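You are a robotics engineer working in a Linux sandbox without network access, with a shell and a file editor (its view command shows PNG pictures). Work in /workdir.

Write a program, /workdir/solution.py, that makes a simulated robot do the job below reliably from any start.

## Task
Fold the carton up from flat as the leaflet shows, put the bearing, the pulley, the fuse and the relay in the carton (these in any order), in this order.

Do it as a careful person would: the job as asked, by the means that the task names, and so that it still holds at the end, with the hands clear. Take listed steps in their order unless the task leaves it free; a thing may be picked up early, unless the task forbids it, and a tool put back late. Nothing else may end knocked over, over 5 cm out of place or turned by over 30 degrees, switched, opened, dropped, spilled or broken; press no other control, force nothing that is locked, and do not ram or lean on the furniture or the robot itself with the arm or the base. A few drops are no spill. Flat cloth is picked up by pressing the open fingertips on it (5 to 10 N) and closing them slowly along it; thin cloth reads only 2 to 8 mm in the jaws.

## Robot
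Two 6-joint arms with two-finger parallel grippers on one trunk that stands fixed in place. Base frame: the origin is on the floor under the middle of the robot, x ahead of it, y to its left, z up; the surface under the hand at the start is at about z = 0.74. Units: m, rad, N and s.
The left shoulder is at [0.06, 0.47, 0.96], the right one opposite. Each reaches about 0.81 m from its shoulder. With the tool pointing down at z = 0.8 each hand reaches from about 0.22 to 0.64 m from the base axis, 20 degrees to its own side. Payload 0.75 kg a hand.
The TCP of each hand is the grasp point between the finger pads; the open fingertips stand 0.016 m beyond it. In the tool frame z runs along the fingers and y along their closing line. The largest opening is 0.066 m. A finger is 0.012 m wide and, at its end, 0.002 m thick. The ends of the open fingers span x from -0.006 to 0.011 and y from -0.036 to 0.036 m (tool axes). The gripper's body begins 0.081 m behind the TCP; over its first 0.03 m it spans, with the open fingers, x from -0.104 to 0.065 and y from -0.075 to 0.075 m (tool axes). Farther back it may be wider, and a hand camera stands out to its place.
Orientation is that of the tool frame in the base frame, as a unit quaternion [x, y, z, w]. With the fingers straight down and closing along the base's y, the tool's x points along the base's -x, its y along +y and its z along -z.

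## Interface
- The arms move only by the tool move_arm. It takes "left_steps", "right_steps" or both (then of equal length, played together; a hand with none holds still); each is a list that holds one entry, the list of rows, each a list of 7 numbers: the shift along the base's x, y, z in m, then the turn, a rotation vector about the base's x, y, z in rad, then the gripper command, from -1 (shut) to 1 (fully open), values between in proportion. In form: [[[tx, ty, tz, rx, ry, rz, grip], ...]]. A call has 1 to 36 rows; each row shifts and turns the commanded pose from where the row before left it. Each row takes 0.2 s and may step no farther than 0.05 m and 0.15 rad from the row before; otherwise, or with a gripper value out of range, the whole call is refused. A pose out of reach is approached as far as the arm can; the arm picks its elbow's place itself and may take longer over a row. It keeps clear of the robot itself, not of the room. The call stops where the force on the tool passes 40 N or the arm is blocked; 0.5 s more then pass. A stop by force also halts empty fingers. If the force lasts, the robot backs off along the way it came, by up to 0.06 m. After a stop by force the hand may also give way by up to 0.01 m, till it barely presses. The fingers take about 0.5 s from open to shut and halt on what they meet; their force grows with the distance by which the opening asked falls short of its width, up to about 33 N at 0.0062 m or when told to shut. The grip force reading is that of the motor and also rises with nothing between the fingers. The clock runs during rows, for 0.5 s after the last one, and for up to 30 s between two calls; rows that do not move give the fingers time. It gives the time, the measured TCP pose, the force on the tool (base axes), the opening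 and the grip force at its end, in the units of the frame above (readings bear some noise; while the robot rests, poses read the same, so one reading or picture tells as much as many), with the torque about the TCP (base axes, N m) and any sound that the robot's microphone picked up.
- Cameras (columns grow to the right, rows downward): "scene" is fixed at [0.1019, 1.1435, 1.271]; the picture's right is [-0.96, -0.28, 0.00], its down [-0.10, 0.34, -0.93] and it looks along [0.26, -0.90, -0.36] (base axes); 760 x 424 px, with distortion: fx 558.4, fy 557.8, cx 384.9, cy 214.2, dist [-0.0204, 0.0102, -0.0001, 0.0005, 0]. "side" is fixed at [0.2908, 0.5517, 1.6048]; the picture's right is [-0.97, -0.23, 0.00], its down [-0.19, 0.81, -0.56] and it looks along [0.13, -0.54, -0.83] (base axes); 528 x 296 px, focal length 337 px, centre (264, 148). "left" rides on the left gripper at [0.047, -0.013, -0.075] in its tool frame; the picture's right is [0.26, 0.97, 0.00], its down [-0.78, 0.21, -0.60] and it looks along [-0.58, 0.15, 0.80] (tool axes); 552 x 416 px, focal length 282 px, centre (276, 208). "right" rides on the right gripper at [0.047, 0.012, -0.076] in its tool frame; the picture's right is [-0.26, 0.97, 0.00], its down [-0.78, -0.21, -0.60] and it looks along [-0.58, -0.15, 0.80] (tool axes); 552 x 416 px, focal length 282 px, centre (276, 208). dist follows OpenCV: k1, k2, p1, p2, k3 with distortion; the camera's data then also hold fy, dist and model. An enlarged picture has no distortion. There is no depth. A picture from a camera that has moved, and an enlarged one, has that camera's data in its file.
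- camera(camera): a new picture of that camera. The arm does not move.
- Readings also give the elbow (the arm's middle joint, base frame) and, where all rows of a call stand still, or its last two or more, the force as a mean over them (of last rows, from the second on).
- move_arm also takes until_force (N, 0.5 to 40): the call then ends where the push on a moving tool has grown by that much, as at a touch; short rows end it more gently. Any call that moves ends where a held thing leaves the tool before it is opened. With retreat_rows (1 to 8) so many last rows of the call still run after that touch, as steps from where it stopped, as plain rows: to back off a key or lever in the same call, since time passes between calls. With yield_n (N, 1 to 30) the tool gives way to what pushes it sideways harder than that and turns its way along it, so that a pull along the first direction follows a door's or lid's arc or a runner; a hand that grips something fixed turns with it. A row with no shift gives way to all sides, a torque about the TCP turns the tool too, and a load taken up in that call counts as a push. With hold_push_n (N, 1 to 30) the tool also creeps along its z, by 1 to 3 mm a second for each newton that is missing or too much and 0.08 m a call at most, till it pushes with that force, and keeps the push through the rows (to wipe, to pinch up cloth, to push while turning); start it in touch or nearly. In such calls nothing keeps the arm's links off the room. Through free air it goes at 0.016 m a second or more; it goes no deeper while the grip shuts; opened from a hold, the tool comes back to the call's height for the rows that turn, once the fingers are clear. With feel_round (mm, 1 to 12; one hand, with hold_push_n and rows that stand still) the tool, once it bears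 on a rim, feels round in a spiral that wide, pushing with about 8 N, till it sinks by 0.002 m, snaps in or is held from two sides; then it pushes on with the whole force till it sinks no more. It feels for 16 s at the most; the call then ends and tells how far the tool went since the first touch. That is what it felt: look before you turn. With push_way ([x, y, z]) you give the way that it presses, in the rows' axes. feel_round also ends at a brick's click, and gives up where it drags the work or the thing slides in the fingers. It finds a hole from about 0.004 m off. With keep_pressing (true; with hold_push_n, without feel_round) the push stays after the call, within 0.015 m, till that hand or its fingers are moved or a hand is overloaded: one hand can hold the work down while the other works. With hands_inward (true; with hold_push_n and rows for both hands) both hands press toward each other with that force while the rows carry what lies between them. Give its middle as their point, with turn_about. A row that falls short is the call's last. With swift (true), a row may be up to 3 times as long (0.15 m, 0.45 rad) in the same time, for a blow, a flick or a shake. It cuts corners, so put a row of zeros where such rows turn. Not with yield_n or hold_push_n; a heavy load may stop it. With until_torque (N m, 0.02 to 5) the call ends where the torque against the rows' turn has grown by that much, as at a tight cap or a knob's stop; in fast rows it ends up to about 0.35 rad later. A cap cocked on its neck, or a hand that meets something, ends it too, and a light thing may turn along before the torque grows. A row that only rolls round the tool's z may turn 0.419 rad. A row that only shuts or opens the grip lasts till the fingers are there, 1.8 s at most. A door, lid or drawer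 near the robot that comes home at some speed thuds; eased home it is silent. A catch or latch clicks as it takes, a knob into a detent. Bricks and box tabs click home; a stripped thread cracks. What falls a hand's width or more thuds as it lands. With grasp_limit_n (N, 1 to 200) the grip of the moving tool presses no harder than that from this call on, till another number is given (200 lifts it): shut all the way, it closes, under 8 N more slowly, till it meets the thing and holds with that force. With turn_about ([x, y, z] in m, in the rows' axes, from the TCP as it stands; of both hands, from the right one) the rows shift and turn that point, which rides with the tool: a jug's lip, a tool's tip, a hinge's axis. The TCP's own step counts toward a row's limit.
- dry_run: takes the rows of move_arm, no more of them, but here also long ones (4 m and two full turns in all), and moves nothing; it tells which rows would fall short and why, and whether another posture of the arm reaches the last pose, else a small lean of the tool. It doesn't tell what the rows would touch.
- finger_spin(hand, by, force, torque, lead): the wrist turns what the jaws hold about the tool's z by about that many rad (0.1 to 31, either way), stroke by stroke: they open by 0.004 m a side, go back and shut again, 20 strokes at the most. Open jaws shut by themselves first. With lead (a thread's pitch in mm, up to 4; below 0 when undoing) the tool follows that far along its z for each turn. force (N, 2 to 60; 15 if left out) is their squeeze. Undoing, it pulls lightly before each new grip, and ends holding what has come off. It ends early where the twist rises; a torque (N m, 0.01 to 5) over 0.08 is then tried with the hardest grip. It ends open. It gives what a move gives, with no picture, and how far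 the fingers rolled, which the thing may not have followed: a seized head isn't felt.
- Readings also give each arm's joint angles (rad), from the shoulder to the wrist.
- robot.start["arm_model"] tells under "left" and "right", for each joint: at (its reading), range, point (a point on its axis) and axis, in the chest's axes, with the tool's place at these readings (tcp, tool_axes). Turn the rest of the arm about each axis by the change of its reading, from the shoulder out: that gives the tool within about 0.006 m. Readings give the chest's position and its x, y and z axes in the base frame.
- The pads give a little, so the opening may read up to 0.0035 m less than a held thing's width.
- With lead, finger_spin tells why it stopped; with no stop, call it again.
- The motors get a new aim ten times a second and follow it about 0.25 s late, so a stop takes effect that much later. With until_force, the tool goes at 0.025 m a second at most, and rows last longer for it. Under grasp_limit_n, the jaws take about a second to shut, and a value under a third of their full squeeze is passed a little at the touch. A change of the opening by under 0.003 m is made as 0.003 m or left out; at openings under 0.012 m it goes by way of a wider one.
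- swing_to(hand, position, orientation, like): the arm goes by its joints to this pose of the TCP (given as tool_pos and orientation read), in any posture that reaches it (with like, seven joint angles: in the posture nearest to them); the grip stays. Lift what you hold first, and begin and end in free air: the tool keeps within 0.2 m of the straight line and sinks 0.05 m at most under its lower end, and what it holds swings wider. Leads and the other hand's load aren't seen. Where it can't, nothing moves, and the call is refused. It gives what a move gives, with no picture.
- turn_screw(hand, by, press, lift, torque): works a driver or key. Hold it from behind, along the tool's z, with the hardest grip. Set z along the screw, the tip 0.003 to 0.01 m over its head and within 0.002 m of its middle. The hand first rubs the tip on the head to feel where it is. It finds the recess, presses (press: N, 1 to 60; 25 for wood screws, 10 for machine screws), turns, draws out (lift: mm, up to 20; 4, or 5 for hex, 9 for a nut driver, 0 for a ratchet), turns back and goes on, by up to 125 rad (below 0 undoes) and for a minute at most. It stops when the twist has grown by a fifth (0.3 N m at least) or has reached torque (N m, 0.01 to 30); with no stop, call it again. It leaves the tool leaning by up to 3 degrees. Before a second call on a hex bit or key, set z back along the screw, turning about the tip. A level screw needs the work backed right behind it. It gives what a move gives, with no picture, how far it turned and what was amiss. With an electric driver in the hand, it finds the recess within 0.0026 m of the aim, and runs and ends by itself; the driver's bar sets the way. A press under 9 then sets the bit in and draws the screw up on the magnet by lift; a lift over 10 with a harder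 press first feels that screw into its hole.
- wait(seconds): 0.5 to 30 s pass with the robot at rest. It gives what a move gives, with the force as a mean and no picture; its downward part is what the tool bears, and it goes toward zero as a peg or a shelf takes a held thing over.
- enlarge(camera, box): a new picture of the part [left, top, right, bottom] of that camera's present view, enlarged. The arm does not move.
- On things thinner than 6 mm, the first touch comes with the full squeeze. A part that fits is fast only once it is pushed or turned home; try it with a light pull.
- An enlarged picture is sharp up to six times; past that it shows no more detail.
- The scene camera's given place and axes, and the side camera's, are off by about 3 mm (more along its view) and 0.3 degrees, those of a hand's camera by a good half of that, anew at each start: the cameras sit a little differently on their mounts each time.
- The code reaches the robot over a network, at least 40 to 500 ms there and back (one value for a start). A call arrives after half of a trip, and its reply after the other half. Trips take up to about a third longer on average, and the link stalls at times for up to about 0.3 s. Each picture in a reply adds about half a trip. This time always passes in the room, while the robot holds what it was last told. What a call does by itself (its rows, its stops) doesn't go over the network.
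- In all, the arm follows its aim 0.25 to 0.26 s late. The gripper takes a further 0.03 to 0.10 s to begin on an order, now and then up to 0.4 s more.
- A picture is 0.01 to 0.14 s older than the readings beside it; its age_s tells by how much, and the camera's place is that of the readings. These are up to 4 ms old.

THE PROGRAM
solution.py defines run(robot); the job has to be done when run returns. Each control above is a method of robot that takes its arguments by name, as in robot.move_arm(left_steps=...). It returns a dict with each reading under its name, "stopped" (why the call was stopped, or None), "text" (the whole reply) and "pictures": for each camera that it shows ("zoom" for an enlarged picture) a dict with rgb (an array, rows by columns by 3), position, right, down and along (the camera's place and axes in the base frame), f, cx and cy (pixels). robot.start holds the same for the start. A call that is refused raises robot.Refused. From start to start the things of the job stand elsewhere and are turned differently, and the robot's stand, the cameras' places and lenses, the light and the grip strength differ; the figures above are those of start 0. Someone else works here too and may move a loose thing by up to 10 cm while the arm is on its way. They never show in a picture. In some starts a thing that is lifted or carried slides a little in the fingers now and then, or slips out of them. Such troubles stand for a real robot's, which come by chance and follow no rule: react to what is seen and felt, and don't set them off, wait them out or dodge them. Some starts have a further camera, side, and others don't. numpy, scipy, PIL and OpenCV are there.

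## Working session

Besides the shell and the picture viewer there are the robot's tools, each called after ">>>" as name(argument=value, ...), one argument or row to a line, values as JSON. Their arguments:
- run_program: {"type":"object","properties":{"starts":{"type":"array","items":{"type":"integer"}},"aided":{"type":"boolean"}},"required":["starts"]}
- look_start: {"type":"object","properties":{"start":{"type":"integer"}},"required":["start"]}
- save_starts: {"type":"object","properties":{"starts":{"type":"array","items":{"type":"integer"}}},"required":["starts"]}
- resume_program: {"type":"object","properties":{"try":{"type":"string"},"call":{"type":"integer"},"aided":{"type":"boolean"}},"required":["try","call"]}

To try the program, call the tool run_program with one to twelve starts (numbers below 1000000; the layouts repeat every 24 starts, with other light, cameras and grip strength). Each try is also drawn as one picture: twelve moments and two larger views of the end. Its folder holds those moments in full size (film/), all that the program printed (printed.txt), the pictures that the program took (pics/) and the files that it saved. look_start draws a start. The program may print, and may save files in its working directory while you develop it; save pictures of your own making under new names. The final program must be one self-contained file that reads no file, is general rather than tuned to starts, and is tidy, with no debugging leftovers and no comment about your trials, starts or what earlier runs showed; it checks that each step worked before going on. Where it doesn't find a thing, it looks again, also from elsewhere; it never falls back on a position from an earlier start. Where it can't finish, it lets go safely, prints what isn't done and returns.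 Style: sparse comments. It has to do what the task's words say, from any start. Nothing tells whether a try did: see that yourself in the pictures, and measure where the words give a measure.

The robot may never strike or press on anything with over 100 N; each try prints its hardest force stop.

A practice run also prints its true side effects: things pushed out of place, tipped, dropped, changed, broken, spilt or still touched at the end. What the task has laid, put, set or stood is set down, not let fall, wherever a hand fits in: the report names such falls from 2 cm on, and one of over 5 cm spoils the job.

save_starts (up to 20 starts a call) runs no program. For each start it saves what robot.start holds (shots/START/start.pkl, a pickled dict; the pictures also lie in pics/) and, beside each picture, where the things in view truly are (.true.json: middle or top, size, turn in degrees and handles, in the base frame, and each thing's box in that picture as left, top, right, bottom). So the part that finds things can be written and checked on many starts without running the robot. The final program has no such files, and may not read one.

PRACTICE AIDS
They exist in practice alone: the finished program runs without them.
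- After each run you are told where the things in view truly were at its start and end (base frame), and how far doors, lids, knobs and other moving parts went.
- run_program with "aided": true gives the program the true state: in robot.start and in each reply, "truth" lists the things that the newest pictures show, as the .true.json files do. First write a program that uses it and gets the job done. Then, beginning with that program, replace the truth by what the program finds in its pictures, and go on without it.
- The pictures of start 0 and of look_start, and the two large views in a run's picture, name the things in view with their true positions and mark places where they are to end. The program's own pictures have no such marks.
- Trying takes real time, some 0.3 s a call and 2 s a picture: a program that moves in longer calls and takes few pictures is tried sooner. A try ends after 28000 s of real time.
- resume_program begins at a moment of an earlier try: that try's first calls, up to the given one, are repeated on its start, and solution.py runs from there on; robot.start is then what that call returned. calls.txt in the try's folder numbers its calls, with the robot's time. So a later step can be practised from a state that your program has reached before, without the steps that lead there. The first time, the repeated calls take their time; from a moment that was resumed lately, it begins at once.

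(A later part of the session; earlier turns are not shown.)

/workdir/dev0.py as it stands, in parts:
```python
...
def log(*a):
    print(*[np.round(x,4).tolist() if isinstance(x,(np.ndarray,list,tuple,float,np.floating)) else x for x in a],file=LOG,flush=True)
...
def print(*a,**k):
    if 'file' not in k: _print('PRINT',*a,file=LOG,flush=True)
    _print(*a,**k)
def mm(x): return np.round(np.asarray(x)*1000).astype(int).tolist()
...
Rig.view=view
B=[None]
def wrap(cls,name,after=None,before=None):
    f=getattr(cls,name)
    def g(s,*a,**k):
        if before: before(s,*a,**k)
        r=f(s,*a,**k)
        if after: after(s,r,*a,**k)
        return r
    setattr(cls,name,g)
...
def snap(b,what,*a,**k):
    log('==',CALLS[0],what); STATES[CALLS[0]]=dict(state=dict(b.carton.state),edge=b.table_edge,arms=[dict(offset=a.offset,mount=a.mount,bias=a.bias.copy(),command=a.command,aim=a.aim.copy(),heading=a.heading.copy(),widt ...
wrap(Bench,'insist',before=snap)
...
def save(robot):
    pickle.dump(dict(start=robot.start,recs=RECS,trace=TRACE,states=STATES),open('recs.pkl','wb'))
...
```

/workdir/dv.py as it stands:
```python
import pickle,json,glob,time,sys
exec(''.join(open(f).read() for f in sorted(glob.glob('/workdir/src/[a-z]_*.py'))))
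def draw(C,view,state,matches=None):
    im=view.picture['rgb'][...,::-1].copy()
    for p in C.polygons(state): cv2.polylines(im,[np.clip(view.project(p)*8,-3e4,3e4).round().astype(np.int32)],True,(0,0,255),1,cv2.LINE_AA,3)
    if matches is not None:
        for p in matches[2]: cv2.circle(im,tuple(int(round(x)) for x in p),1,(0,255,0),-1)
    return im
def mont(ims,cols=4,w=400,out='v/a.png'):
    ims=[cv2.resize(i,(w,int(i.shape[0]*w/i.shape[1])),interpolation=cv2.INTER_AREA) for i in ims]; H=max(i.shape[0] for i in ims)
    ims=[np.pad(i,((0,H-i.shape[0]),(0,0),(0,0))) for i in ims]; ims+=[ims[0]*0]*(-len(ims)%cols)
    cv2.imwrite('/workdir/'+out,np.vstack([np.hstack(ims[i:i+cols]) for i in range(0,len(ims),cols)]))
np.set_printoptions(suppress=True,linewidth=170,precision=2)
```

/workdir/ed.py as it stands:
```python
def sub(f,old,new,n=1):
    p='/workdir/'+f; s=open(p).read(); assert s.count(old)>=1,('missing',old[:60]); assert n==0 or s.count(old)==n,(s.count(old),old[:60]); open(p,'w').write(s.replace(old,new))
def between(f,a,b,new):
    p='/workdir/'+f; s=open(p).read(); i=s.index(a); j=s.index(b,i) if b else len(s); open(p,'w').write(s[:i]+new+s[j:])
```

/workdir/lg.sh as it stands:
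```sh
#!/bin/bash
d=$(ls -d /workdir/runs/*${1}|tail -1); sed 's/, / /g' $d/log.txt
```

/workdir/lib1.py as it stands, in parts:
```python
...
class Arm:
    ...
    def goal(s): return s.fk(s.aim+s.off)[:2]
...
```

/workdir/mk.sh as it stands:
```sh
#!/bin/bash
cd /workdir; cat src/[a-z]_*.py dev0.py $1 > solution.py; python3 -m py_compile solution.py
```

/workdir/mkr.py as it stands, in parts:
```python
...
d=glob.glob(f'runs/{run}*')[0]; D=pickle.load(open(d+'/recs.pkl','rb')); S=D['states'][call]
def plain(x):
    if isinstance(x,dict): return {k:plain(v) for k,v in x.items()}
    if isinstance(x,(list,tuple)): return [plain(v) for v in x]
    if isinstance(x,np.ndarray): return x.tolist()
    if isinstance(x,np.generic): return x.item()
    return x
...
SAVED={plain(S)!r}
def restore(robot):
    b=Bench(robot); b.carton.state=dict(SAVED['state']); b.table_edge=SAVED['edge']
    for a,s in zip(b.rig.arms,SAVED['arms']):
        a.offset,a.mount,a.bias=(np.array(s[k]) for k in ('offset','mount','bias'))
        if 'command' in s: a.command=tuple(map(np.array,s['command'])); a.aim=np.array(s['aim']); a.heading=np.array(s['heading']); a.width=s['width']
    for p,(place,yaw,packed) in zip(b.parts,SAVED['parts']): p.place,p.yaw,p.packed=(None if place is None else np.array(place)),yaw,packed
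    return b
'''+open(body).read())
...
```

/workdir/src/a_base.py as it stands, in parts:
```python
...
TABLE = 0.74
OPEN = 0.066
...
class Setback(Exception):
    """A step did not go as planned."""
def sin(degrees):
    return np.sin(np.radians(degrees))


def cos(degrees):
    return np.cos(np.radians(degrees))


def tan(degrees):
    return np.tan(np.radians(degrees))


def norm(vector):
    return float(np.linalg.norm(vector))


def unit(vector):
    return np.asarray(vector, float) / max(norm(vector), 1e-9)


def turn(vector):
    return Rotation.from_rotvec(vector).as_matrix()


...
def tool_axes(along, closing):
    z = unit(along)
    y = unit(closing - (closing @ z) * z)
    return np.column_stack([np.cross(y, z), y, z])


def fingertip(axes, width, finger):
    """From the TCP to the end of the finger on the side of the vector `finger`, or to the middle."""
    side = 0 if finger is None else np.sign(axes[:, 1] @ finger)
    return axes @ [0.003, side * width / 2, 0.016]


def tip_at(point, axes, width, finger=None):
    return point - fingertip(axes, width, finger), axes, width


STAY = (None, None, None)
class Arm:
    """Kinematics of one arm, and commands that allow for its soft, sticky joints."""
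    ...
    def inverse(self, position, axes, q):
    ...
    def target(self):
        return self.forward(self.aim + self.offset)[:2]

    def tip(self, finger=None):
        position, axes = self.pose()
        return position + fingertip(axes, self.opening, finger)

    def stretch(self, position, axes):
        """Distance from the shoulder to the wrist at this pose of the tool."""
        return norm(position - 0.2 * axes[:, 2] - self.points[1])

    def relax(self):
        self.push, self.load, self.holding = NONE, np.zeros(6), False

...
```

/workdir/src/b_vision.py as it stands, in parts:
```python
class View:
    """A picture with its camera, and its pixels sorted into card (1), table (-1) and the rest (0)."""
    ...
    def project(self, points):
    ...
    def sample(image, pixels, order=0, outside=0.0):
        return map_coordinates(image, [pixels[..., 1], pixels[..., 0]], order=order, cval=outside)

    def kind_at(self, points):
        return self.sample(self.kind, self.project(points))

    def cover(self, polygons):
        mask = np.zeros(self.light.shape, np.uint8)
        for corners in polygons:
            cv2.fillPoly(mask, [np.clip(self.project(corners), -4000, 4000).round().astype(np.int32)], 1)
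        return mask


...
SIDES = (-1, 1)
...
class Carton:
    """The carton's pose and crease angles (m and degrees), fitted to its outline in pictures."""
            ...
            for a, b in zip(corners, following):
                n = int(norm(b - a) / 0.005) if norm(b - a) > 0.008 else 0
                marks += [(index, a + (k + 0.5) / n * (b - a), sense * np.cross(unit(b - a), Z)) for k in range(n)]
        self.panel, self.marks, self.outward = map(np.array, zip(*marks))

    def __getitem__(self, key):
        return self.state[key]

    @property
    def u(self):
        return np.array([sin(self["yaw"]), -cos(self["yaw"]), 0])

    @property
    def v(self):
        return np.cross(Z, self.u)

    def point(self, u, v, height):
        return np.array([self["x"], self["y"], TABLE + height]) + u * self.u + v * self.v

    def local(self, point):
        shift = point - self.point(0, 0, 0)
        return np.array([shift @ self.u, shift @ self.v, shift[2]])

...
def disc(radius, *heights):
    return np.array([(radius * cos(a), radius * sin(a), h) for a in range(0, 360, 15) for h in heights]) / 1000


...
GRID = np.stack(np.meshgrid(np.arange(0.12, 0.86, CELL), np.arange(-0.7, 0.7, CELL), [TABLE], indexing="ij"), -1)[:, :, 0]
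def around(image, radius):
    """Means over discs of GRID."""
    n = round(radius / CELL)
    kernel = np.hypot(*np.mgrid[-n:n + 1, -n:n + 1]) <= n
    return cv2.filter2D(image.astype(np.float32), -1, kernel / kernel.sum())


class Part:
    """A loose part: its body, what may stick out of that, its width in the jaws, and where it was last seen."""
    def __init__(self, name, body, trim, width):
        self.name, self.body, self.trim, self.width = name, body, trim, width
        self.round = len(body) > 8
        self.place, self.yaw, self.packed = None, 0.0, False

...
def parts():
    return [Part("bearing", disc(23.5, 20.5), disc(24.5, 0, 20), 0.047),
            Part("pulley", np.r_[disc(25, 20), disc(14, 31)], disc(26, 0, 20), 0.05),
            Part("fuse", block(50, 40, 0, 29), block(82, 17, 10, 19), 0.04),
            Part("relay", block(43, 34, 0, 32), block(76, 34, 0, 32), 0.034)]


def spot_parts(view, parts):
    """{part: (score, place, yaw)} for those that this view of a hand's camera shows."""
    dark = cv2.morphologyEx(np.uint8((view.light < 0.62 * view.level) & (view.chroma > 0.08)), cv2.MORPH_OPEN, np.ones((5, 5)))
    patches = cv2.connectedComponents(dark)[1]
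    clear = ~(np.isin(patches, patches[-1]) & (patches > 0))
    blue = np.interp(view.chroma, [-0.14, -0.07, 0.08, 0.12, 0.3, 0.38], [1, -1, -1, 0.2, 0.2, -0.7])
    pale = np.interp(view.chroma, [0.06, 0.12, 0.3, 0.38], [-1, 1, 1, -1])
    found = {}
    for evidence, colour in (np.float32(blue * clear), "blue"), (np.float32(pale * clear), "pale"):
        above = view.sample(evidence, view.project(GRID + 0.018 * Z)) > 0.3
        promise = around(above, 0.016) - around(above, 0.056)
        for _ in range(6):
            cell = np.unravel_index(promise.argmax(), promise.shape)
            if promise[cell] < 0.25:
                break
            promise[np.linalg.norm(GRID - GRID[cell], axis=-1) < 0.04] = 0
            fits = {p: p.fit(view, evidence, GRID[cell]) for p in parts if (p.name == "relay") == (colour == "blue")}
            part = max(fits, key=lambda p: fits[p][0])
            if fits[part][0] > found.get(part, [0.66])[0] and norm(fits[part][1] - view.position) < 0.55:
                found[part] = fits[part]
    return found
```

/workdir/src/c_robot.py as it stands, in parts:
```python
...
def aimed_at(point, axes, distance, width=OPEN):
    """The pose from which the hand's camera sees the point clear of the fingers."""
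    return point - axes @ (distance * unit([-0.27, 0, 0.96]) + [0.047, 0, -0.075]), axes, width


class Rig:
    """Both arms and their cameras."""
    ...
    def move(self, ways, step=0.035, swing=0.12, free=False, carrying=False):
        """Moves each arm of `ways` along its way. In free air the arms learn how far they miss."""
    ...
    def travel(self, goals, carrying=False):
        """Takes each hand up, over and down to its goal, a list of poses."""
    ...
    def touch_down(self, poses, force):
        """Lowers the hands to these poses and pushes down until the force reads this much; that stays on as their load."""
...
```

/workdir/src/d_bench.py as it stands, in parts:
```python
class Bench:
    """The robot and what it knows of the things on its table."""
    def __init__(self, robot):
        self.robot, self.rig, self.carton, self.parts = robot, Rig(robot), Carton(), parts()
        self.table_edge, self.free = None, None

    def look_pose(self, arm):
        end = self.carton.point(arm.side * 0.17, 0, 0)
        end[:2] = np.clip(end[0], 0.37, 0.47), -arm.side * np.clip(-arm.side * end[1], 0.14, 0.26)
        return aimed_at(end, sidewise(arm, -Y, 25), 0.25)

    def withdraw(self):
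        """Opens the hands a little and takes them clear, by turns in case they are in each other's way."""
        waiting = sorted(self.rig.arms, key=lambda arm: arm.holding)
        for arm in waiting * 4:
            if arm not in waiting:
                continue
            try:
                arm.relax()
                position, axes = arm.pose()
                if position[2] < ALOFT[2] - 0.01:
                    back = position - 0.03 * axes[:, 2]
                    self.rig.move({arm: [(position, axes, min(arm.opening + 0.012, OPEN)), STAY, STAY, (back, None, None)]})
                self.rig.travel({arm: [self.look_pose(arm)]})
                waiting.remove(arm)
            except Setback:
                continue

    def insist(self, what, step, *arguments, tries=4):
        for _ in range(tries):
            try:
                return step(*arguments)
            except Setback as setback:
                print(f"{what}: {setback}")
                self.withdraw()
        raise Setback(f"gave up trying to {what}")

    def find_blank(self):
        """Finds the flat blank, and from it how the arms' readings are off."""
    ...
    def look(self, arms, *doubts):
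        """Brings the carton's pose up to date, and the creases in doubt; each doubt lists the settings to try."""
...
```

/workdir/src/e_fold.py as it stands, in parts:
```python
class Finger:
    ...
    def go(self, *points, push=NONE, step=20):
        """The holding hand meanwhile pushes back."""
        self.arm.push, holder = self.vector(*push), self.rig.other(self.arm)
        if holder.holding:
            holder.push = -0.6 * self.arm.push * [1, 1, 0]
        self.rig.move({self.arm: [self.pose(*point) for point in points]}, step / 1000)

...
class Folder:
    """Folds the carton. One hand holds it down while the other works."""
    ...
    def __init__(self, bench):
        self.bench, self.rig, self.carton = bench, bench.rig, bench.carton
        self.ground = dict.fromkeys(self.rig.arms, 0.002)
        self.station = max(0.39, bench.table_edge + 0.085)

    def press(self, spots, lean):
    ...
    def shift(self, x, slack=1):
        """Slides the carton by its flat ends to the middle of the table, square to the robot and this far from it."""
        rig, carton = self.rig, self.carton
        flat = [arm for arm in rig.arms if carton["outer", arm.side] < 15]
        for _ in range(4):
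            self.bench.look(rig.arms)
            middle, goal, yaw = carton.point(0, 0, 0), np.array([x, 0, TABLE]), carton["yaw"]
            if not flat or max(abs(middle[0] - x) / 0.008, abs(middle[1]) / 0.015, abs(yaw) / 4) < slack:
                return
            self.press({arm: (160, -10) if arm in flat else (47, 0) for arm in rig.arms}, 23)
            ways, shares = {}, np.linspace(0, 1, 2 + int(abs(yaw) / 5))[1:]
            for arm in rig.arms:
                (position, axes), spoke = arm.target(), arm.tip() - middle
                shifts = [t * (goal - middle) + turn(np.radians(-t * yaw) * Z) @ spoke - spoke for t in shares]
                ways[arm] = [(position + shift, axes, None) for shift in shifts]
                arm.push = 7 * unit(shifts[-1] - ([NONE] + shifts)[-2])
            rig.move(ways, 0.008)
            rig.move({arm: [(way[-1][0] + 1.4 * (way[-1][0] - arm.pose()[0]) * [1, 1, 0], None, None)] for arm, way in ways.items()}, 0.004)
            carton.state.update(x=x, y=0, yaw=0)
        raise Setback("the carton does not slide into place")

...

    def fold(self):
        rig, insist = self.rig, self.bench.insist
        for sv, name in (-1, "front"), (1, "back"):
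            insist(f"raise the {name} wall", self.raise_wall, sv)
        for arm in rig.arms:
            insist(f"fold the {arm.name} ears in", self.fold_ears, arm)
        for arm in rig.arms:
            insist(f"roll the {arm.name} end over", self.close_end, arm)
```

```bash
cd /workdir && cat > src/f_parts.py <<'E'


class Packer:
    """Finds the parts, keeps them out of the way of the folding, and sets them in the carton."""

    SLOTS = {"bearing": (-0.053, -0.033), "pulley": (-0.053, 0.033), "relay": (0.002, 0), "fuse": (0.057, 0)}
    SIGHTS = [(0.3, 0.36), (0.44, 0.44), (0.58, 0.3)], [(0.22, 0.3), (0.4, 0.22), (0.36, 0.56), (0.56, 0.5), (0.68, 0.28)]

    def __init__(self, bench):
        self.bench, self.rig, self.carton = bench, bench.rig, bench.carton
        self.parts, self.table = parts(), np.zeros(GRID.shape[:2], bool)

    def nearer(self, point):
        return self.rig.left if point[1] > 0 else self.rig.right

    def glance(self, points, distance):
        """What each hand's camera shows around its point: a list of (part, score, place, yaw)."""
        self.rig.travel({arm: [aimed_at(point, facing(arm.away(point), np.interp(arm.span(point), [0.4, 0.7], [0, 32])), distance)]
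                         for arm, point in points.items()})
        finds = []
        for view in map(self.rig.view, points):
            self.table |= (view.kind_at(GRID) < 0) & (np.linalg.norm(GRID - view.position, axis=-1) < 0.6)
            finds += [(part, *fit) for part, fit in spot_parts(view, self.parts).items()]
        return finds

    def survey(self, sights):
        finds = [find for x, y in sights
                 for find in self.glance({arm: np.array([x, -arm.side * y, TABLE]) for arm in self.rig.arms}, 0.3)]
        return sorted(finds, key=lambda find: -find[1])

    def confirm(self, part, place):
        """Looks from close by, where one part is not taken for another."""
        arm = self.nearer(place)
        self.bench.clear_for(arm)
        for _ in range(3):
            finds = [find for find in self.glance({arm: place}, 0.21) if find[0] is part]
            if not finds:
                return False
            if norm(finds[0][2] - place) < 0.025:
                part.place, part.yaw = finds[0][2:]
                return True
            place = finds[0][2]
        return False

    def locate(self, part):
        if part.place is not None and self.confirm(part, part.place):
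            return
        for sights in self.SIGHTS:
            for place in [find[2] for find in self.survey(sights) if find[0] is part][:3]:
                if self.confirm(part, place):
                    return
        raise Setback(f"the {part.name} is not to be seen")

    def explore(self):
        for part, _, place, yaw in reversed(self.survey(self.SIGHTS[0])):
            part.place, part.yaw = place, yaw
        cover = self.table.sum(1)
        self.bench.table_edge = GRID[np.argmax(cover > 0.25 * cover.max()), 0, 0]

    @staticmethod
    def upright(arm, point, heading, give=0):
        """Tool axes that close across the heading and lean no more than it takes to reach the point; and that lean.
        The heading turns toward the lean by `give` times as much, which keeps the fingers level."""
        away, shy = arm.away(point), np.interp(point[0], [0.2, 0.28], [25, 0])
        across = np.degrees(np.arctan2(np.cross(heading, away)[2], heading @ away))
        for lean in range(0, 45, 2):
            axes = facing(turn(np.radians(np.clip(across, -give * lean, give * lean)) * Z) @ heading, 0)
            axes = turn(np.radians(lean) * np.cross(away, Z) + np.radians(shy) * Y) @ axes
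            if arm.stretch(point + 0.016 * Z, axes) < np.interp(lean, [8, 24], [0.575, 0.592]):
                break
        return axes, lean + shy

    def grip(self, part):
        """The arm for the part, its pose around it, and how far it leans there."""
        arm = self.nearer(part.place)
        away, along = arm.away(part.place), np.array([cos(part.yaw), sin(part.yaw), 0])
        axes, lean = self.upright(arm, part.place, away if part.round else np.sign(along @ away) * along, 0.9)
        height = 0.007 + OPEN / 2 * abs(axes[2, 1])
        return arm, tip_at(part.place + 0.014 * Z + axes[:, 2] * (height - 0.014) / axes[2, 2], axes, OPEN), lean

    def pick(self, part):
        rig, (arm, (position, axes, _), _) = self.rig, self.grip(part)
        rig.travel({arm: [(position - 0.045 * axes[:, 2], axes, OPEN)]})
        rig.move({arm: [(position, None, None), STAY]}, 0.012)
        rig.move({arm: [(None, None, 0)] * 5})
        if not 0.02 < arm.opening < OPEN - 0.004:
            raise Setback(f"the jaws missed the {part.name}")
        return arm, position, axes

    def set_down(self, arm, part, position, axes, height):
        """Carries the part at this height of the TCP, lowers it till it stands, and lets go."""
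        rig, level = self.rig, TABLE + height
        try:
            rig.move({arm: [(np.r_[arm.target()[0][:2], level], None, None)]}, 0.02, carrying=True)
            rig.move({arm: [(np.r_[position[:2], level], axes, None), STAY]}, 0.03, free=True, carrying=True)
            rig.move({arm: [(position + 0.012 * Z, None, None)]}, 0.015, carrying=True)
            if arm.opening < 0.02:
                raise Setback(f"the {part.name} slipped out")
            rig.touch_down({arm: (position + 0.008 * Z, None, None)}, 14)
        finally:
            part.place = np.r_[arm.tip()[:2], TABLE]
        arm.relax()
        rig.move({arm: [(None, None, min(arm.opening + 0.011, OPEN))] * 4})
        rig.move({arm: [(np.r_[arm.target()[0][:2], level], None, None)]}, 0.02)

    def take_to(self, part, goal, height):
        """Picks the part up and sets it down where goal(arm, position, axes) says; failing that, where it was."""
        arm, position, axes = self.pick(part)
        try:
            self.set_down(arm, part, *goal(arm, position, axes), height)
        except Setback:
            if arm.width == 0 and arm.opening > 0.02:
                arm.relax()
                self.set_down(arm, part, position, axes, height)
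            raise

    def parking_place(self, part):
        arm, x, y = self.nearer(part.place), GRID[..., 0], GRID[..., 1]
        span = np.linalg.norm((GRID - arm.points[1])[..., :2], axis=-1)
        handy = (-arm.side * y > 0.42) & (x > 0.31) & (span < 0.53)
        gap = np.min([np.linalg.norm(GRID - other.place, axis=-1) for other in self.parts
                      if other is not part and other.place is not None] + [x + 1], 0)
        for room in 0.065, 0.05, 0.04:
            free = GRID[handy & (around(self.table, room) > 0.96) & (gap > room + 0.05)]
            if len(free):
                return free[np.linalg.norm(free - part.place, axis=1).argmin()]
        raise Setback(f"there is no room for the {part.name}")

    def park(self, part):
        shift = self.parking_place(part) - part.place
        self.take_to(part, lambda arm, position, axes: (position + shift, axes), 0.07)

    def move_aside(self, part):
        for _ in range(3):
            self.locate(part)
            if abs(part.place[1]) > 0.37 or part.place[0] > max(0.61, self.bench.table_edge + 0.31):
                return
            self.park(part)
        raise Setback(f"the {part.name} is still in the way")

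    def inside(self, part):
        return (abs(self.carton.local(part.place)[:2]) < [0.1, 0.066]).all()

    def pack(self, part):
        def slot(arm, position, axes):
            self.bench.look([self.rig.other(arm)])
            point = self.carton.point(*self.SLOTS[part.name], 0.01)
            axes = self.upright(arm, point, self.carton.v)[0]
            return tip_at(point, axes, 0)[:2]

        self.locate(part)
        if self.inside(part):
            return
        if self.grip(part)[2] > 8:
            self.park(part)
            self.locate(part)
        self.take_to(part, slot, 0.1)
E
python3 - <<'E'
from ed import *
sub('src/a_base.py','''def fingertip(''','''def facing(heading, lean):
    """Fingers down and closing across the heading; the hand, with its camera behind it, leans back by this much."""
    return tool_axes(-Z + tan(lean) * heading, np.cross(Z, heading))


def fingertip(''')
sub('src/a_base.py','''    def stretch(self''','''    def away(self, point):
        return unit((point - self.points[1]) * [1, 1, 0])

    def span(self, point):
        return norm((point - self.points[1])[:2])

    def stretch(self''')
sub('src/d_bench.py','''        self.robot, self.rig, self.carton, self.parts = robot, Rig(robot), Carton(), parts()
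        self.table_edge, self.free = None, None
''','''        self.robot, self.rig, self.carton, self.table_edge = robot, Rig(robot), Carton(), None
''')
sub('src/d_bench.py','''    def withdraw(self):''','''    def clear_for(self, arm):
        """Takes the other hand out of the middle of the table."""
        other = self.rig.other(arm)
        if -other.side * other.target()[0][1] < 0.16:
            self.rig.travel({other: [self.look_pose(other)]})

    def withdraw(self):''')
sub('src/b_vision.py',"self.place, self.yaw, self.packed = None, 0.0, False","self.place, self.yaw = None, 0.0")
sub('dev0.py',"parts=[(p.place,p.yaw,p.packed) for p in b.parts])","parts=[(p.place,p.yaw) for p in P[0].parts] if P[0] else [],table=np.packbits(P[0].table).tobytes() if P[0] else None)")
sub('dev0.py',"B=[None]\n","B=[None]; P=[None]\n")
open('dev0.py','a').write('''
wrap(Packer,'__init__',lambda s,r,*a:P.__setitem__(0,s))
def tp(n):
    t=KNOWN.get(n); return f"{mm(t['centre'])} {t['yaw']%180:.0f}"+(f" tilt{t['tilt']}" if t.get('tilt') else '') if t else ''
wrap(Packer,'confirm',lambda s,r,p,pl:log(CALLS[0],'confirm',p.name,*([mm(p.place[:2]),int(p.yaw%180)] if r else ['NO',mm(pl[:2])]),'|',tp(p.name)))
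wrap(Packer,'survey',lambda s,r,si:log(CALLS[0],'survey',*[f"{p.name[0]}{sc:.2f}{(pl[:2]*100).round().astype(int).tolist()}" for p,sc,pl,y in r]))
wrap(Packer,'explore',lambda s,r:log('edge',s.bench.table_edge))
wrap(Packer,'pick',lambda s,r,p:log(CALLS[0],'pick',p.name,'tip',mm(r[0].tip()-TABLE*Z),'lean %.0f w%.1f'%(np.degrees(np.arccos(-r[2][2,2])),r[0].opening*1e3),r[0].force.round().astype(int).tolist()))
def sd(s,r,*a,**k):
    if sys._getframe(2).f_code.co_name=='set_down':
        for arm in a[0]: log(CALLS[0],'down',mm(arm.tip()-TABLE*Z),'local',mm(B[0].carton.local(arm.tip())[:2]),'w%.1f'%(arm.opening*1e3),arm.force.round().astype(int).tolist())
wrap(Rig,'touch_down',sd)
''')
sub('mkr.py',"""    for p,(place,yaw,packed) in zip(b.parts,SAVED['parts']): p.place,p.yaw,p.packed=(None if place is None else np.array(place)),yaw,packed
    return b""","""    k=Packer(b)
    for p,(place,yaw,*_) in zip(k.parts,SAVED['parts']): p.place,p.yaw=(None if place is None else np.array(place)),yaw
    if SAVED.get('table'):
        import zlib; k.table=np.unpackbits(np.frombuffer(zlib.decompress(SAVED['table']),np.uint8))[:k.table.size].reshape(k.table.shape)>0
    return b,k""")
sub('mkr.py',"def plain(x):","import zlib\nif S.get('table'): S['table']=zlib.compress(S['table'])\ndef plain(x):")
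E
cat > x3.py <<'E'
def run(robot):
    b=Bench(robot); k=Packer(b)
    try:
        b.find_blank(); CALLS[0]+=1
        k.explore()
        for p in k.parts: b.insist('move '+p.name,k.move_aside,p,tries=2)
    except Setback as e: print(e)
    finally: save(robot)
E
./mk.sh x3.py; python3 - <<'E'
from dv import *
D=pickle.load(open('runs/047_start4/recs.pkl','rb'))
class R: start=D['start']
b=Bench(R); b.carton.state.update(x=.4); k=Packer(b)
for a in b.rig.arms:
    p,r,_=b.look_pose(a); print(p, p+r@[-.115,0,-.09], p+r@[-.115,0,-.135])
    for sights,d in ((k.SIGHTS[0]+k.SIGHTS[1],.3),([(.22,.3),(.26,.4),(.73,.33),(.7,.19),(.65,.18),(.39,0),(.43,0),(.43,-.05)],.21)):
      for x,y in sights:
        pt=np.array([x,-a.side*y,TABLE]); p,r,_=aimed_at(pt,facing(a.away(pt),np.interp(a.span(pt),[.4,.7],[0,32])),d)
        try: q=a.inverse(p,r,a.q); 
        except Setback: q=None
        if a.side>0: print((x,y),p,'%.2f'%a.stretch(p,r),q)
print(a.limits)
E
```

```text
[0.4  0.26 0.88] [0.4  0.19 1.01] [0.4  0.21 1.05]
[ 0.4  -0.26  0.88] [ 0.4  -0.19  1.01] [ 0.4  -0.21  1.05]
(0.3, 0.36) [ 0.27 -0.37  0.95] 0.30 [ 0.43 -0.36  2.3  -0.    1.2  -0.  ]
(0.44, 0.44) [ 0.41 -0.44  0.95] 0.40 [ 0.08  0.02  1.91  0.    1.21 -0.  ]
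(0.58, 0.3) [ 0.49 -0.33  0.94] 0.44 [ 0.32  0.22  1.73  0.    0.92 -0.  ]
(0.22, 0.3) [ 0.2  -0.32  0.95] 0.28 [ 0.81 -0.47  2.38 -0.    1.23 -0.  ]
(0.4, 0.22) [ 0.37 -0.25  0.95] 0.42 [ 0.63  0.1   1.82  0.    1.19 -0.  ]
(0.36, 0.56) [ 0.33 -0.55  0.95] 0.34 [-0.29 -0.19  2.15  0.    1.19 -0.  ]
(0.56, 0.5) [ 0.49 -0.5   0.94] 0.43 [-0.06  0.17  1.76  0.    1.02 -0.  ]
(0.68, 0.28) [ 0.56 -0.32  0.92] 0.45 [ 0.3   0.36  1.64 -0.    0.68 -0.  ]
(0.22, 0.3) [ 0.21 -0.31  0.87] 0.25 [ 0.81 -0.2   2.49 -0.    0.85 -0.  ]
(0.26, 0.4) [ 0.25 -0.4   0.87] 0.23 [ 0.34 -0.27  2.56 -0.    0.85 -0.  ]
(0.73, 0.33) [ 0.66 -0.34  0.84] 0.51 [ 0.21  0.71  1.31  0.    0.59 -0.  ]
(0.7, 0.19) [ 0.63 -0.22  0.84] 0.52 [ 0.41  0.74  1.27  0.    0.57 -0.  ]
(0.65, 0.18) [ 0.59 -0.21  0.85] 0.50 [ 0.46  0.66  1.38  0.    0.62 -0.  ]
(0.39, 0) [ 0.36 -0.04  0.86] 0.47 [ 0.96  0.51  1.57  0.    0.74 -0.  ]
(0.43, 0) [ 0.4  -0.04  0.86] 0.48 [ 0.9   0.55  1.52  0.    0.7  -0.  ]
(0.43, -0.05) [ 0.39 -0.    0.85] 0.49 [ 0.95  0.62  1.43 -0.    0.65 -0.  ]
[[-3.05  3.05]
 [-1.82  1.22]
 [ 0.03  3.11]
 [-3.05  3.05]
 [-1.83  2.2 ]
 [-3.05  3.05]]
```

>>> run_program(
  starts=[4],
  aided=true,
)

```text
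start 4: the program ran to its end; ended at 137 s after 93 calls; force stops 0; side effects: none; picture: runs/048_start4/film.png
truly, at the start (base frame, m): carton middle [0.412, -0.015, 0.741], turned -88.0 degrees; bearing middle [0.458, 0.274, 0.75], turned 107.0 degrees; carton inside top [0.416, -0.014, 0.743], turned -88.0 degrees; pulley middle [0.488, 0.381, 0.755], turned 166.0 degrees; fuse middle [0.283, -0.354, 0.754], turned 149.0 degrees; relay middle [0.627, -0.362, 0.756], turned 27.0 degrees; carton left front ear middle [0.302, 0.131, 0.741], turned to 0.0 degrees (shut 90.0, open 0.0); carton left outer wall middle [0.407, 0.133, 0.741], turned to 0.0 degrees (shut 90.0, open 0.0); carton left wall top middle [0.405, 0.165, 0.741], turned to 0.0 degrees (shut 90.0, open 0.0); carton left inner wall middle [0.404, 0.197, 0.741], turned to 0.0 degrees (shut 90.0, open 0.0); carton right front ear middle [0.314, -0.168, 0.741], turned to 0.0 degrees (shut 90.0, open 0.0); carton front wall middle [0.307, -0.019, 0.741], turned to 0.0 degrees (shut 90.0, open 0.0); carton right outer wall middle [0.418, -0.162, 0.741], turned to 0.0 degrees (shut 90.0, open 0.0); carton right wall top middle [0.42, -0.194, 0.741], turned to 0.0 degrees (shut 90.0, open 0.0); carton right inner wall middle [0.421, -0.226, 0.741], turned to 0.0 degrees (shut 90.0, open 0.0); carton left back ear middle [0.511, 0.139, 0.741], turned to 0.0 degrees (shut 90.0, open 0.0)
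truly, at the end (base frame, m): carton middle [0.412, -0.015, 0.741], turned -88.0 degrees; bearing middle [0.458, 0.274, 0.75], turned 107.0 degrees; carton inside top [0.416, -0.014, 0.743], turned -88.0 degrees; pulley middle [0.488, 0.381, 0.755], turned 166.0 degrees; fuse middle [0.283, -0.354, 0.754], turned 149.0 degrees; relay middle [0.627, -0.362, 0.756], turned 27.0 degrees; carton left inner wall middle [0.404, 0.197, 0.741], turned to 0.0 degrees (shut 90.0, open 0.0); carton right inner wall middle [0.421, -0.226, 0.741], turned to 0.0 degrees (shut 90.0, open 0.0); carton left wall top middle [0.405, 0.165, 0.741], turned to 0.0 degrees (shut 90.0, open 0.0); carton right wall top middle [0.42, -0.194, 0.741], turned to 0.0 degrees (shut 90.0, open 0.0); carton left outer wall middle [0.407, 0.133, 0.741], turned to 0.0 degrees (shut 90.0, open 0.0); carton right outer wall middle [0.418, -0.162, 0.741], turned to 0.0 degrees (shut 90.0, open 0.0); carton left back ear middle [0.511, 0.139, 0.741], turned to 0.0 degrees (shut 90.0, open 0.0); carton right front ear middle [0.314, -0.168, 0.741], turned to 0.0 degrees (shut 90.0, open 0.0); carton left front ear middle [0.302, 0.131, 0.741], turned to 0.0 degrees (shut 90.0, open 0.0); carton right back ear middle [0.523, -0.16, 0.741], turned to 0.0 degrees (shut 90.0, open 0.0)
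truly, parts that move: carton left front ear turns from 90 (shut) to 0 (open) degrees: 0 at the start, 0 to 0 on the way, 0 at the end; carton left outer wall turns from 90 (shut) to 0 (open) degrees: 0 at the start, 0 to 0 on the way, 0 at the end; carton left wall top turns from 90 (shut) to 0 (open) degrees: 0 at the start, 0 to 0 on the way, 0 at the end; carton left inner wall turns from 90 (shut) to 0 (open) degrees: 0 at the start, 0 to 0 on the way, 0 at the end; carton right front ear turns from 90 (shut) to 0 (open) degrees: 0 at the start, 0 to 0 on the way, 0 at the end; carton front wall turns from 90 (shut) to 0 (open) degrees: 0 at the start, 0 to 0 on the way, 0 at the end; carton right outer wall turns from 90 (shut) to 0 (open) degrees: 0 at the start, 0 to 0 on the way, 0 at the end; carton right wall top turns from 90 (shut) to 0 (open) degrees: 0 at the start, 0 to 0 on the way, 0 at the end
move bearing: the bearing is not to be seen
move bearing: the bearing is not to be seen
gave up trying to move bearing
```

```bash
cd /workdir && ./lg.sh | cut -c1-150
```

```text
cal [0.4 1.6 1.1 1.8 0.9 1.7 1.0 1.5]
cal [0.3 1.0 1.2 1.7 0.8 1.6 1.1 1.7 1.3 1.7]
25 survey p0.97[49 38] r0.92[62 -37] r0.92[62 -36] r0.91[62 -36] b0.86[46 27] f0.83[28 -35] b0.81[46 27] p0.69[50 38]
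edge 0.208
== 25 move bearing
27 confirm bearing NO [460 272] | [458 274 750] 107
36 survey p0.95[49 38] r0.93[62 -37] r0.92[62 -36] r0.91[62 -36] b0.85[46 27] f0.81[28 -35] b0.77[46 27] p0.70[49 38]
38 confirm bearing NO [460 272] | [458 274 750] 107
40 confirm bearing NO [464 271] | [458 274 750] 107
55 survey p0.98[50 38] b0.84[46 27] r0.83[62 -36] f0.83[28 -35]
57 confirm bearing NO [461 273] | [458 274 750] 107
PRINT move bearing: the bearing is not to be seen
61 confirm bearing NO [460 272] | [458 274 750] 107
70 survey p0.96[49 38] r0.93[62 -37] r0.92[62 -36] r0.91[62 -36] b0.86[46 27] b0.82[46 27] f0.81[28 -35] p0.71[49 38]
72 confirm bearing NO [461 273] | [458 274 750] 107
74 confirm bearing NO [464 270] | [458 274 750] 107
89 survey p0.99[49 38] b0.84[46 27] f0.83[28 -35] r0.82[62 -36]
91 confirm bearing NO [461 273] | [458 274 750] 107
PRINT move bearing: the bearing is not to be seen
PRINT gave up trying to move bearing
```

```bash
cd /workdir && cat >> dv.py <<'E'
def load(run):
    D=pickle.load(open(sorted(glob.glob(f'/workdir/runs/{run}*'))[0]+'/recs.pkl','rb')); D['arms']={n:Arm(D['start'],n) for n in('left','right')}; return D
def viewof(D,n):
    r=min(D['recs'],key=lambda r:abs(r['n']-n)); a=D['arms'][r['h']]; a.q,a.reading,a.offset,a.mount=r['q'],r['reading'],r['off'],r['mount']; return View(r['pic'],a),r
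def kinds(v): return np.dstack([(v.kind<0)*200,(v.kind==0)*90,(v.kind>0)*200]).astype(np.uint8)
E
python3 - <<'E'
from dv import *
D=load('048'); ims=[]
for n in 27,21:
    v,r=viewof(D,n); ims+=[v.picture['rgb'][...,::-1],kinds(v),np.dstack([np.uint8(np.clip(v.chroma*400+60,0,255))]*3)]; print(v.level, {p.name:f for p,f in spot_parts(v,parts()).items()})
mont(ims,3,420)
E
```

```text
108.87697 {'pulley': (np.float64(0.974422037601471), array([0.5 , 0.38, 0.74]), 0)}
104.05373 {'pulley': (np.float64(0.6904124021530151), array([0.5 , 0.38, 0.74]), 0), 'bearing': (np.float64(0.8102636337280273), array([0.46, 0.27, 0.74]), 0)}
```

View /workdir/v/a.png

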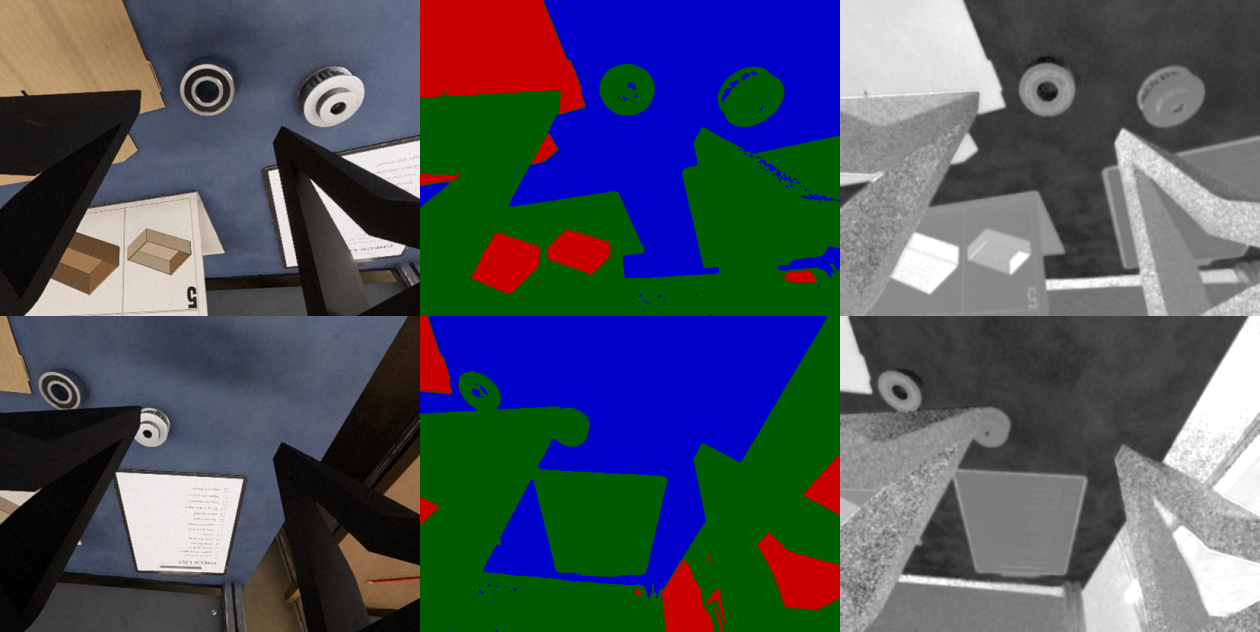

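```bash
cd /workdir && python3 - <<'E'
from dv import *
D=load('048'); v,r=viewof(D,27)
_f=Part.fit
def fit(s,view,ev,place):
    x=_f(s,view,ev,place); print(s.name,place[:2],'%.2f'%x[0],x[1]*1e3,[int(np.median(view.sample(view.light, view.project(x[1] + disc(r, 20.5)), 1))) for r in (8,10,12,14,16,17.5,19,20,21,22,23)]); return x
Part.fit=fit
spot_parts(v,parts())
p=v.project(np.array([.46,.272,.76])).astype(int); ims=[v.picture['rgb'][p[1]-60:p[1]+60,p[0]-60:p[0]+60,::-1],np.dstack([np.uint8(np.clip(v.chroma*400+60,0,255))]*3)[p[1]-60:p[1]+60,p[0]-60:p[0]+60]]
print(v.chroma[p[1],p[0]-44:p[0]+44:3])
mont(ims,2,300)
E
```

```text
bearing [ 0.85 -0.17] -0.21 [ 870.99 -180.35  740.  ] [222, 222, 222, 222, 222, 222, 222, 222, 222, 222, 222]
pulley [ 0.85 -0.17] 0.09 [ 861.98 -173.66  740.  ] [222, 222, 222, 222, 222, 222, 221, 221, 221, 221, 220]
fuse [ 0.85 -0.17] 0.22 [ 889.14 -195.88  740.  ] [223, 222, 222, 222, 222, 222, 221, 222, 222, 222, 221]
bearing [0.48 0.37] 0.66 [496.49 377.15 740.  ] [189, 147, 135, 155, 211, 209, 209, 211, 211, 213, 212]
pulley [0.48 0.37] 0.97 [495.41 376.32 740.  ] [145, 115, 113, 183, 209, 213, 212, 214, 215, 215, 206]
fuse [0.48 0.37] 0.59 [498.68 379.47 740.  ] [217, 214, 208, 206, 203, 201, 204, 198, 201, 201, 200]
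bearing [0.82 0.35] 0.26 [820.34 357.63 740.  ] [231, 228, 208, 151, 89, 66, 65, 62, 70, 61, 61]
pulley [0.82 0.35] 0.52 [803.27 352.84 740.  ] [231, 221, 179, 119, 82, 75, 82, 80, 87, 92, 97]
fuse [0.82 0.35] 0.43 [794.94 356.6  740.  ] [230, 230, 228, 167, 80, 59, 57, 58, 61, 60, 65]
bearing [0.57 0.42] -0.15 [573.95 438.18 740.  ] [237, 236, 237, 237, 237, 236, 233, 223, 220, 218, 216]
pulley [0.57 0.42] 0.16 [575.34 439.85 740.  ] [236, 237, 237, 238, 237, 236, 235, 234, 224, 222, 220]
fuse [0.57 0.42] 0.35 [586.52 444.24 740.  ] [231, 235, 237, 236, 235, 235, 234, 234, 235, 235, 233]
bearing [0.76 0.34] -0.07 [798.64 357.02 740.  ] [230, 230, 228, 173, 84, 59, 56, 56, 59, 60, 65]
pulley [0.76 0.34] 0.46 [798.38 353.06 740.  ] [230, 225, 188, 117, 66, 65, 74, 81, 83, 89, 94]
fuse [0.76 0.34] 0.42 [795.17 356.9  740.  ] [230, 229, 229, 182, 92, 62, 57, 57, 60, 59, 63]
bearing [0.61 0.47] -0.04 [597.92 464.74 740.  ] [232, 233, 235, 236, 235, 234, 228, 228, 224, 204, 175]
pulley [0.61 0.47] 0.28 [593.48 460.23 740.  ] [236, 237, 236, 232, 232, 234, 233, 231, 229, 227, 228]
fuse [0.61 0.47] 0.40 [590.09 455.25 740.  ] [235, 233, 235, 235, 233, 234, 233, 233, 233, 234, 234]
[-0.01 -0.    0.    0.15  0.19  0.2   0.23  0.23  0.22  0.2   0.19  0.06 -0.08 -0.04 -0.04 -0.02 -0.02  0.    0.02  0.16  0.22  0.2   0.21  0.24  0.25  0.22  0.22  0.12
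 -0.01 -0.01]
```

```bash
cd /workdir && python3 - <<'E'
from ed import *
sub('src/b_vision.py','''        promise = around(above, 0.016) - around(above, 0.056)
        for _ in range(6):
            cell = np.unravel_index(promise.argmax(), promise.shape)
            if promise[cell] < 0.25:
''','''        promise = (around(above, 0.02) - 1.4 * around(above, 0.056)) * view.near()
        for _ in range(10):
            cell = np.unravel_index(promise.argmax(), promise.shape)
            if promise[cell] < 0.15:
''')
sub('src/b_vision.py',''' and norm(fits[part][1] - view.position) < 0.55:''',':')
sub('src/b_vision.py','''    def cover(self, polygons):''','''    def near(self):
        return np.linalg.norm(GRID - self.position, axis=-1) < 0.55

    def cover(self, polygons):''')
sub('src/f_parts.py','(np.linalg.norm(GRID - view.position, axis=-1) < 0.6)','view.near()')
E
cat > s13.py <<'E'
from dv import *
for run in sys.argv[1:]:
    D=load(run); out=[]
    for r in D['recs']:
        v,_=viewof(D,r['n']); t0=time.time(); f=spot_parts(v,parts()); T=r['truth']; o=[]
        for p,(sc,pl,yaw) in f.items():
            if p.name in T: o.append('%s%.2f/%d'%(p.name[0],sc,norm(pl[:2]-T[p.name]['centre'][:2])*1e3))
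        out.append(f"{r['n']}{r['h'][0]}:"+','.join(o))
    print(run,' '.join(out[:34]),'%.2fs'%(time.time()-t0))
E
python3 s13.py 048 042_start8 042_start21 042_start15; ./mk.sh x3.py
```

```text
048 2l: 3r: 5l: 6r: 8l: 9r:r0.92/6 11l: 12r: 14l:b0.90/5 15r: 18l:p0.96/4,b0.85/2 19r:r0.92/7,f0.82/2 21l:p0.69/7,b0.81/7 22r:r0.91/2 24l: 25r:r0.90/6 27l:p0.98/9,b0.89/7 29l:p0.95/4,b0.85/2 30r:r0.94/5,f0.82/2 32l:p0.71/7,b0.78/5 33r:r0.91/3 35l: 36r:r0.91/6 38l:p0.98/8,b0.89/7 40l:p0.98/9,b0.90/7 42l:b0.85/2 43r:f0.82/1 45l:p0.98/8,b0.88/6 46r: 48l: 49r: 51l: 52r: 54l: 0.53s
042_start8 2l: 3r: 5l:p0.98/12 6r:r0.79/17 8l: 9r:r0.70/11 11l: 12r: 14l: 15r:p0.77/69 17l:r0.78/22 18r:p0.93/11 20l:r0.85/17,f0.78/8 23r: 26l:b0.92/7 27r:f0.88/5 29l:p0.98/8 30r:r0.83/14 0.67s
042_start21 2l:b0.84/6,p0.95/4 3r: 5l: 6r:r0.92/6 8l: 9r:f0.66/3 11l: 12r: 14l: 15r: 17l: 18r:p0.79/23 20l:r0.71/5 23r:p0.81/12 26l:p0.81/7,b0.90/8 27r:f0.85/1 29l:p0.99/7 30r:r0.92/6 0.31s
042_start15 2l: 3r: 5l:b0.83/13 6r: 8l:p0.70/8 9r: 11l: 12r:r0.71/8 14l: 15r: 17l:r0.78/17,p0.86/562 18r:p0.69/8 20l:p0.90/566 23r:p0.80/15 26l:b0.89/6 27r:f0.92/5 29l:p0.91/7 30r:r0.67/12 0.29s
```

>>> run_program(
  starts=[4],
  aided=true,
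)

```text
start 4: the program ran to its end; ended at 99 s after 64 calls; force stops 0; side effects: none; picture: runs/049_start4/film.png
truly, at the start (base frame, m): carton middle [0.412, -0.015, 0.741], turned -88.0 degrees; bearing middle [0.458, 0.274, 0.75], turned 107.0 degrees; carton inside top [0.416, -0.014, 0.743], turned -88.0 degrees; pulley middle [0.488, 0.381, 0.755], turned 166.0 degrees; fuse middle [0.283, -0.354, 0.754], turned 149.0 degrees; relay middle [0.627, -0.362, 0.756], turned 27.0 degrees; carton left front ear middle [0.302, 0.131, 0.741], turned to 0.0 degrees (shut 90.0, open 0.0); carton left outer wall middle [0.407, 0.133, 0.741], turned to 0.0 degrees (shut 90.0, open 0.0); carton left wall top middle [0.405, 0.165, 0.741], turned to 0.0 degrees (shut 90.0, open 0.0); carton left inner wall middle [0.404, 0.197, 0.741], turned to 0.0 degrees (shut 90.0, open 0.0); carton right front ear middle [0.314, -0.168, 0.741], turned to 0.0 degrees (shut 90.0, open 0.0); carton front wall middle [0.307, -0.019, 0.741], turned to 0.0 degrees (shut 90.0, open 0.0); carton right outer wall middle [0.418, -0.162, 0.741], turned to 0.0 degrees (shut 90.0, open 0.0); carton right wall top middle [0.42, -0.194, 0.741], turned to 0.0 degrees (shut 90.0, open 0.0); carton right inner wall middle [0.421, -0.226, 0.741], turned to 0.0 degrees (shut 90.0, open 0.0); carton left back ear middle [0.511, 0.139, 0.741], turned to 0.0 degrees (shut 90.0, open 0.0)
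truly, at the end (base frame, m): carton middle [0.412, -0.015, 0.741], turned -88.0 degrees; bearing middle [0.368, 0.423, 0.75], turned 108.0 degrees; carton inside top [0.416, -0.014, 0.743], turned -88.0 degrees; pulley middle [0.488, 0.381, 0.755], turned 166.0 degrees; fuse middle [0.304, -0.43, 0.754], turned 149.0 degrees; relay middle [0.627, -0.362, 0.756], turned 27.0 degrees; carton left inner wall middle [0.404, 0.197, 0.741], turned to 0.0 degrees (shut 90.0, open 0.0); carton right inner wall middle [0.421, -0.226, 0.741], turned to 0.0 degrees (shut 90.0, open 0.0); carton right back ear middle [0.523, -0.16, 0.741], turned to 0.0 degrees (shut 90.0, open 0.0); carton left wall top middle [0.405, 0.165, 0.741], turned to 0.0 degrees (shut 90.0, open 0.0); carton right wall top middle [0.42, -0.194, 0.741], turned to 0.0 degrees (shut 90.0, open 0.0); calculator middle [0.752, -0.55, 0.75], turned -102.0 degrees; carton left back ear middle [0.511, 0.139, 0.741], turned to 0.0 degrees (shut 90.0, open 0.0); carton left outer wall middle [0.407, 0.133, 0.741], turned to 0.0 degrees (shut 90.0, open 0.0); carton right outer wall middle [0.418, -0.162, 0.741], turned to 0.0 degrees (shut 90.0, open 0.0); clipboard middle [0.722, 0.45, 0.749], turned -83.0 degrees
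truly, parts that move: carton left front ear turns from 90 (shut) to 0 (open) degrees: 0 at the start, 0 to 0 on the way, 0 at the end; carton left outer wall turns from 90 (shut) to 0 (open) degrees: 0 at the start, 0 to 0 on the way, 0 at the end; carton left wall top turns from 90 (shut) to 0 (open) degrees: 0 at the start, 0 to 0 on the way, 0 at the end; carton left inner wall turns from 90 (shut) to 0 (open) degrees: 0 at the start, 0 to 0 on the way, 0 at the end; carton right front ear turns from 90 (shut) to 0 (open) degrees: 0 at the start, 0 to 0 on the way, 0 at the end; carton front wall turns from 90 (shut) to 0 (open) degrees: 0 at the start, 0 to 0 on the way, 0 at the end; carton right outer wall turns from 90 (shut) to 0 (open) degrees: 0 at the start, 0 to 0 on the way, 0 at the end; carton right wall top turns from 90 (shut) to 0 (open) degrees: 0 at the start, 0 to 0 on the way, 0 at the end
```

```bash
cd /workdir && ./lg.sh | cut -c1-150
```

```text
cal [0.4 1.7 1.0 1.8 0.8 1.9 0.9 1.6]
cal [0.5 1.1 1.1 1.7 0.7 1.7 1.0 1.8 1.2 1.7]
25 survey p0.96[49 38] r0.93[62 -37] r0.91[62 -36] r0.90[62 -36] b0.86[46 27] f0.82[28 -35] b0.79[47 27] p0.68[49 38]
edge 0.208
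== 25 move bearing
27 confirm bearing [465 271] 0 | [458 274 750] 107
30 pick bearing tip [466 272 7] lean 0 w45.1 [0 0 7]
38 down [377 422 7] local [-438 -26] w45.1 [4 -1 15]
42 confirm bearing [377 421] 0 | [368 423 750] 108
== 42 move pulley
44 confirm pulley [496 377] 0 | [488 381 755] 166
== 44 move fuse
46 confirm fuse [282 -353] 147 | [283 -354 754] 149
49 pick fuse tip [282 -353 6] lean 0 w39.5 [1 0 4]
58 down [302 -429 8] local [411 -124] w39.5 [0 0 12]
62 confirm fuse [305 -428] 150 | [304 -430 754] 149
== 62 move relay
64 confirm relay [622 -362] 27 | [627 -362 756] 27
```

```bash
cd /workdir && python3 - <<'E'
from ed import *
between('src/f_parts.py','''        self.locate(part)
        if self.inside(part):''',None,'''        for _ in range(4):
            self.locate(part)
            if self.inside(part):
                return
            if self.grip(part)[2] > 8:
                self.park(part)
            else:
                self.take_to(part, slot, 0.1)
        raise Setback(f"the {part.name} is still outside")
''')
sub('src/d_bench.py','''    def insist(self, what, step, *arguments, tries=4):
        for _ in range(tries):
            try:
                return step(*arguments)
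            except Setback as setback:
                print(f"{what}: {setback}")
                self.withdraw()
        raise Setback(f"gave up trying to {what}")
''','''    def insist(self, what, step, *arguments, tries=5):
        """Tries the step till it works; tells whether it did."""
        for _ in range(tries):
            try:
                step(*arguments)
                return True
            except Setback as setback:
                print(f"Trying to {what}: {setback}.")
                self.withdraw()
        return False
''')
between('src/e_fold.py','    def fold(self):',None,'''    def steps(self):
        return ([(f"raise the {name} wall", self.raise_wall, sv) for sv, name in zip(SIDES, ("front", "back"))]
                + [(f"fold the {arm.name} ears in", self.fold_ears, arm) for arm in self.rig.arms]
                + [(f"roll the {arm.name} end over", self.close_end, arm) for arm in self.rig.arms])
''')
sub('src/e_fold.py','''        self.station = max(0.39, bench.table_edge + 0.085)
''','''
    @property
    def station(self):
        return max(0.39, self.bench.table_edge + 0.085)
''')
E
cat > src/g_run.py <<'E'


def do_job(bench, packer):
    """Gives the steps that are left undone."""
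    folding = Folder(bench).steps()
    packing = [(f"put the {part.name} in the carton", packer.pack, part) for part in packer.parts]
    if not (bench.insist("find the blank", bench.find_blank) and bench.insist("look over the table", packer.explore)):
        return folding + packing
    for part in packer.parts:
        bench.insist(f"move the {part.name} aside", packer.move_aside, part, tries=3)
    for index, step in enumerate(folding):
        if not bench.insist(*step):
            return folding[index:] + packing
    for step in packing:
        bench.insist(*step)
    # Packing a part again only looks, if it still lies in the carton.
    return [step for step in packing if not bench.insist(*step, tries=2)]


def run(robot):
    bench = Bench(robot)
    undone = do_job(bench, Packer(bench))
    bench.withdraw()
    print("Not done: " + "; ".join(step[0] for step in undone) if undone else "The carton is folded and holds all four parts.")
E
cat > x4.py <<'E'
_run=run
def run(robot):
    VERBOSE[0]=2
    wrap(Bench,'find_blank',before=lambda *a:CALLS.__setitem__(0,CALLS[0]+1))
    try: _run(robot)
    finally: save(robot)
E
./mk.sh x4.py
```

```text
(no output)
```

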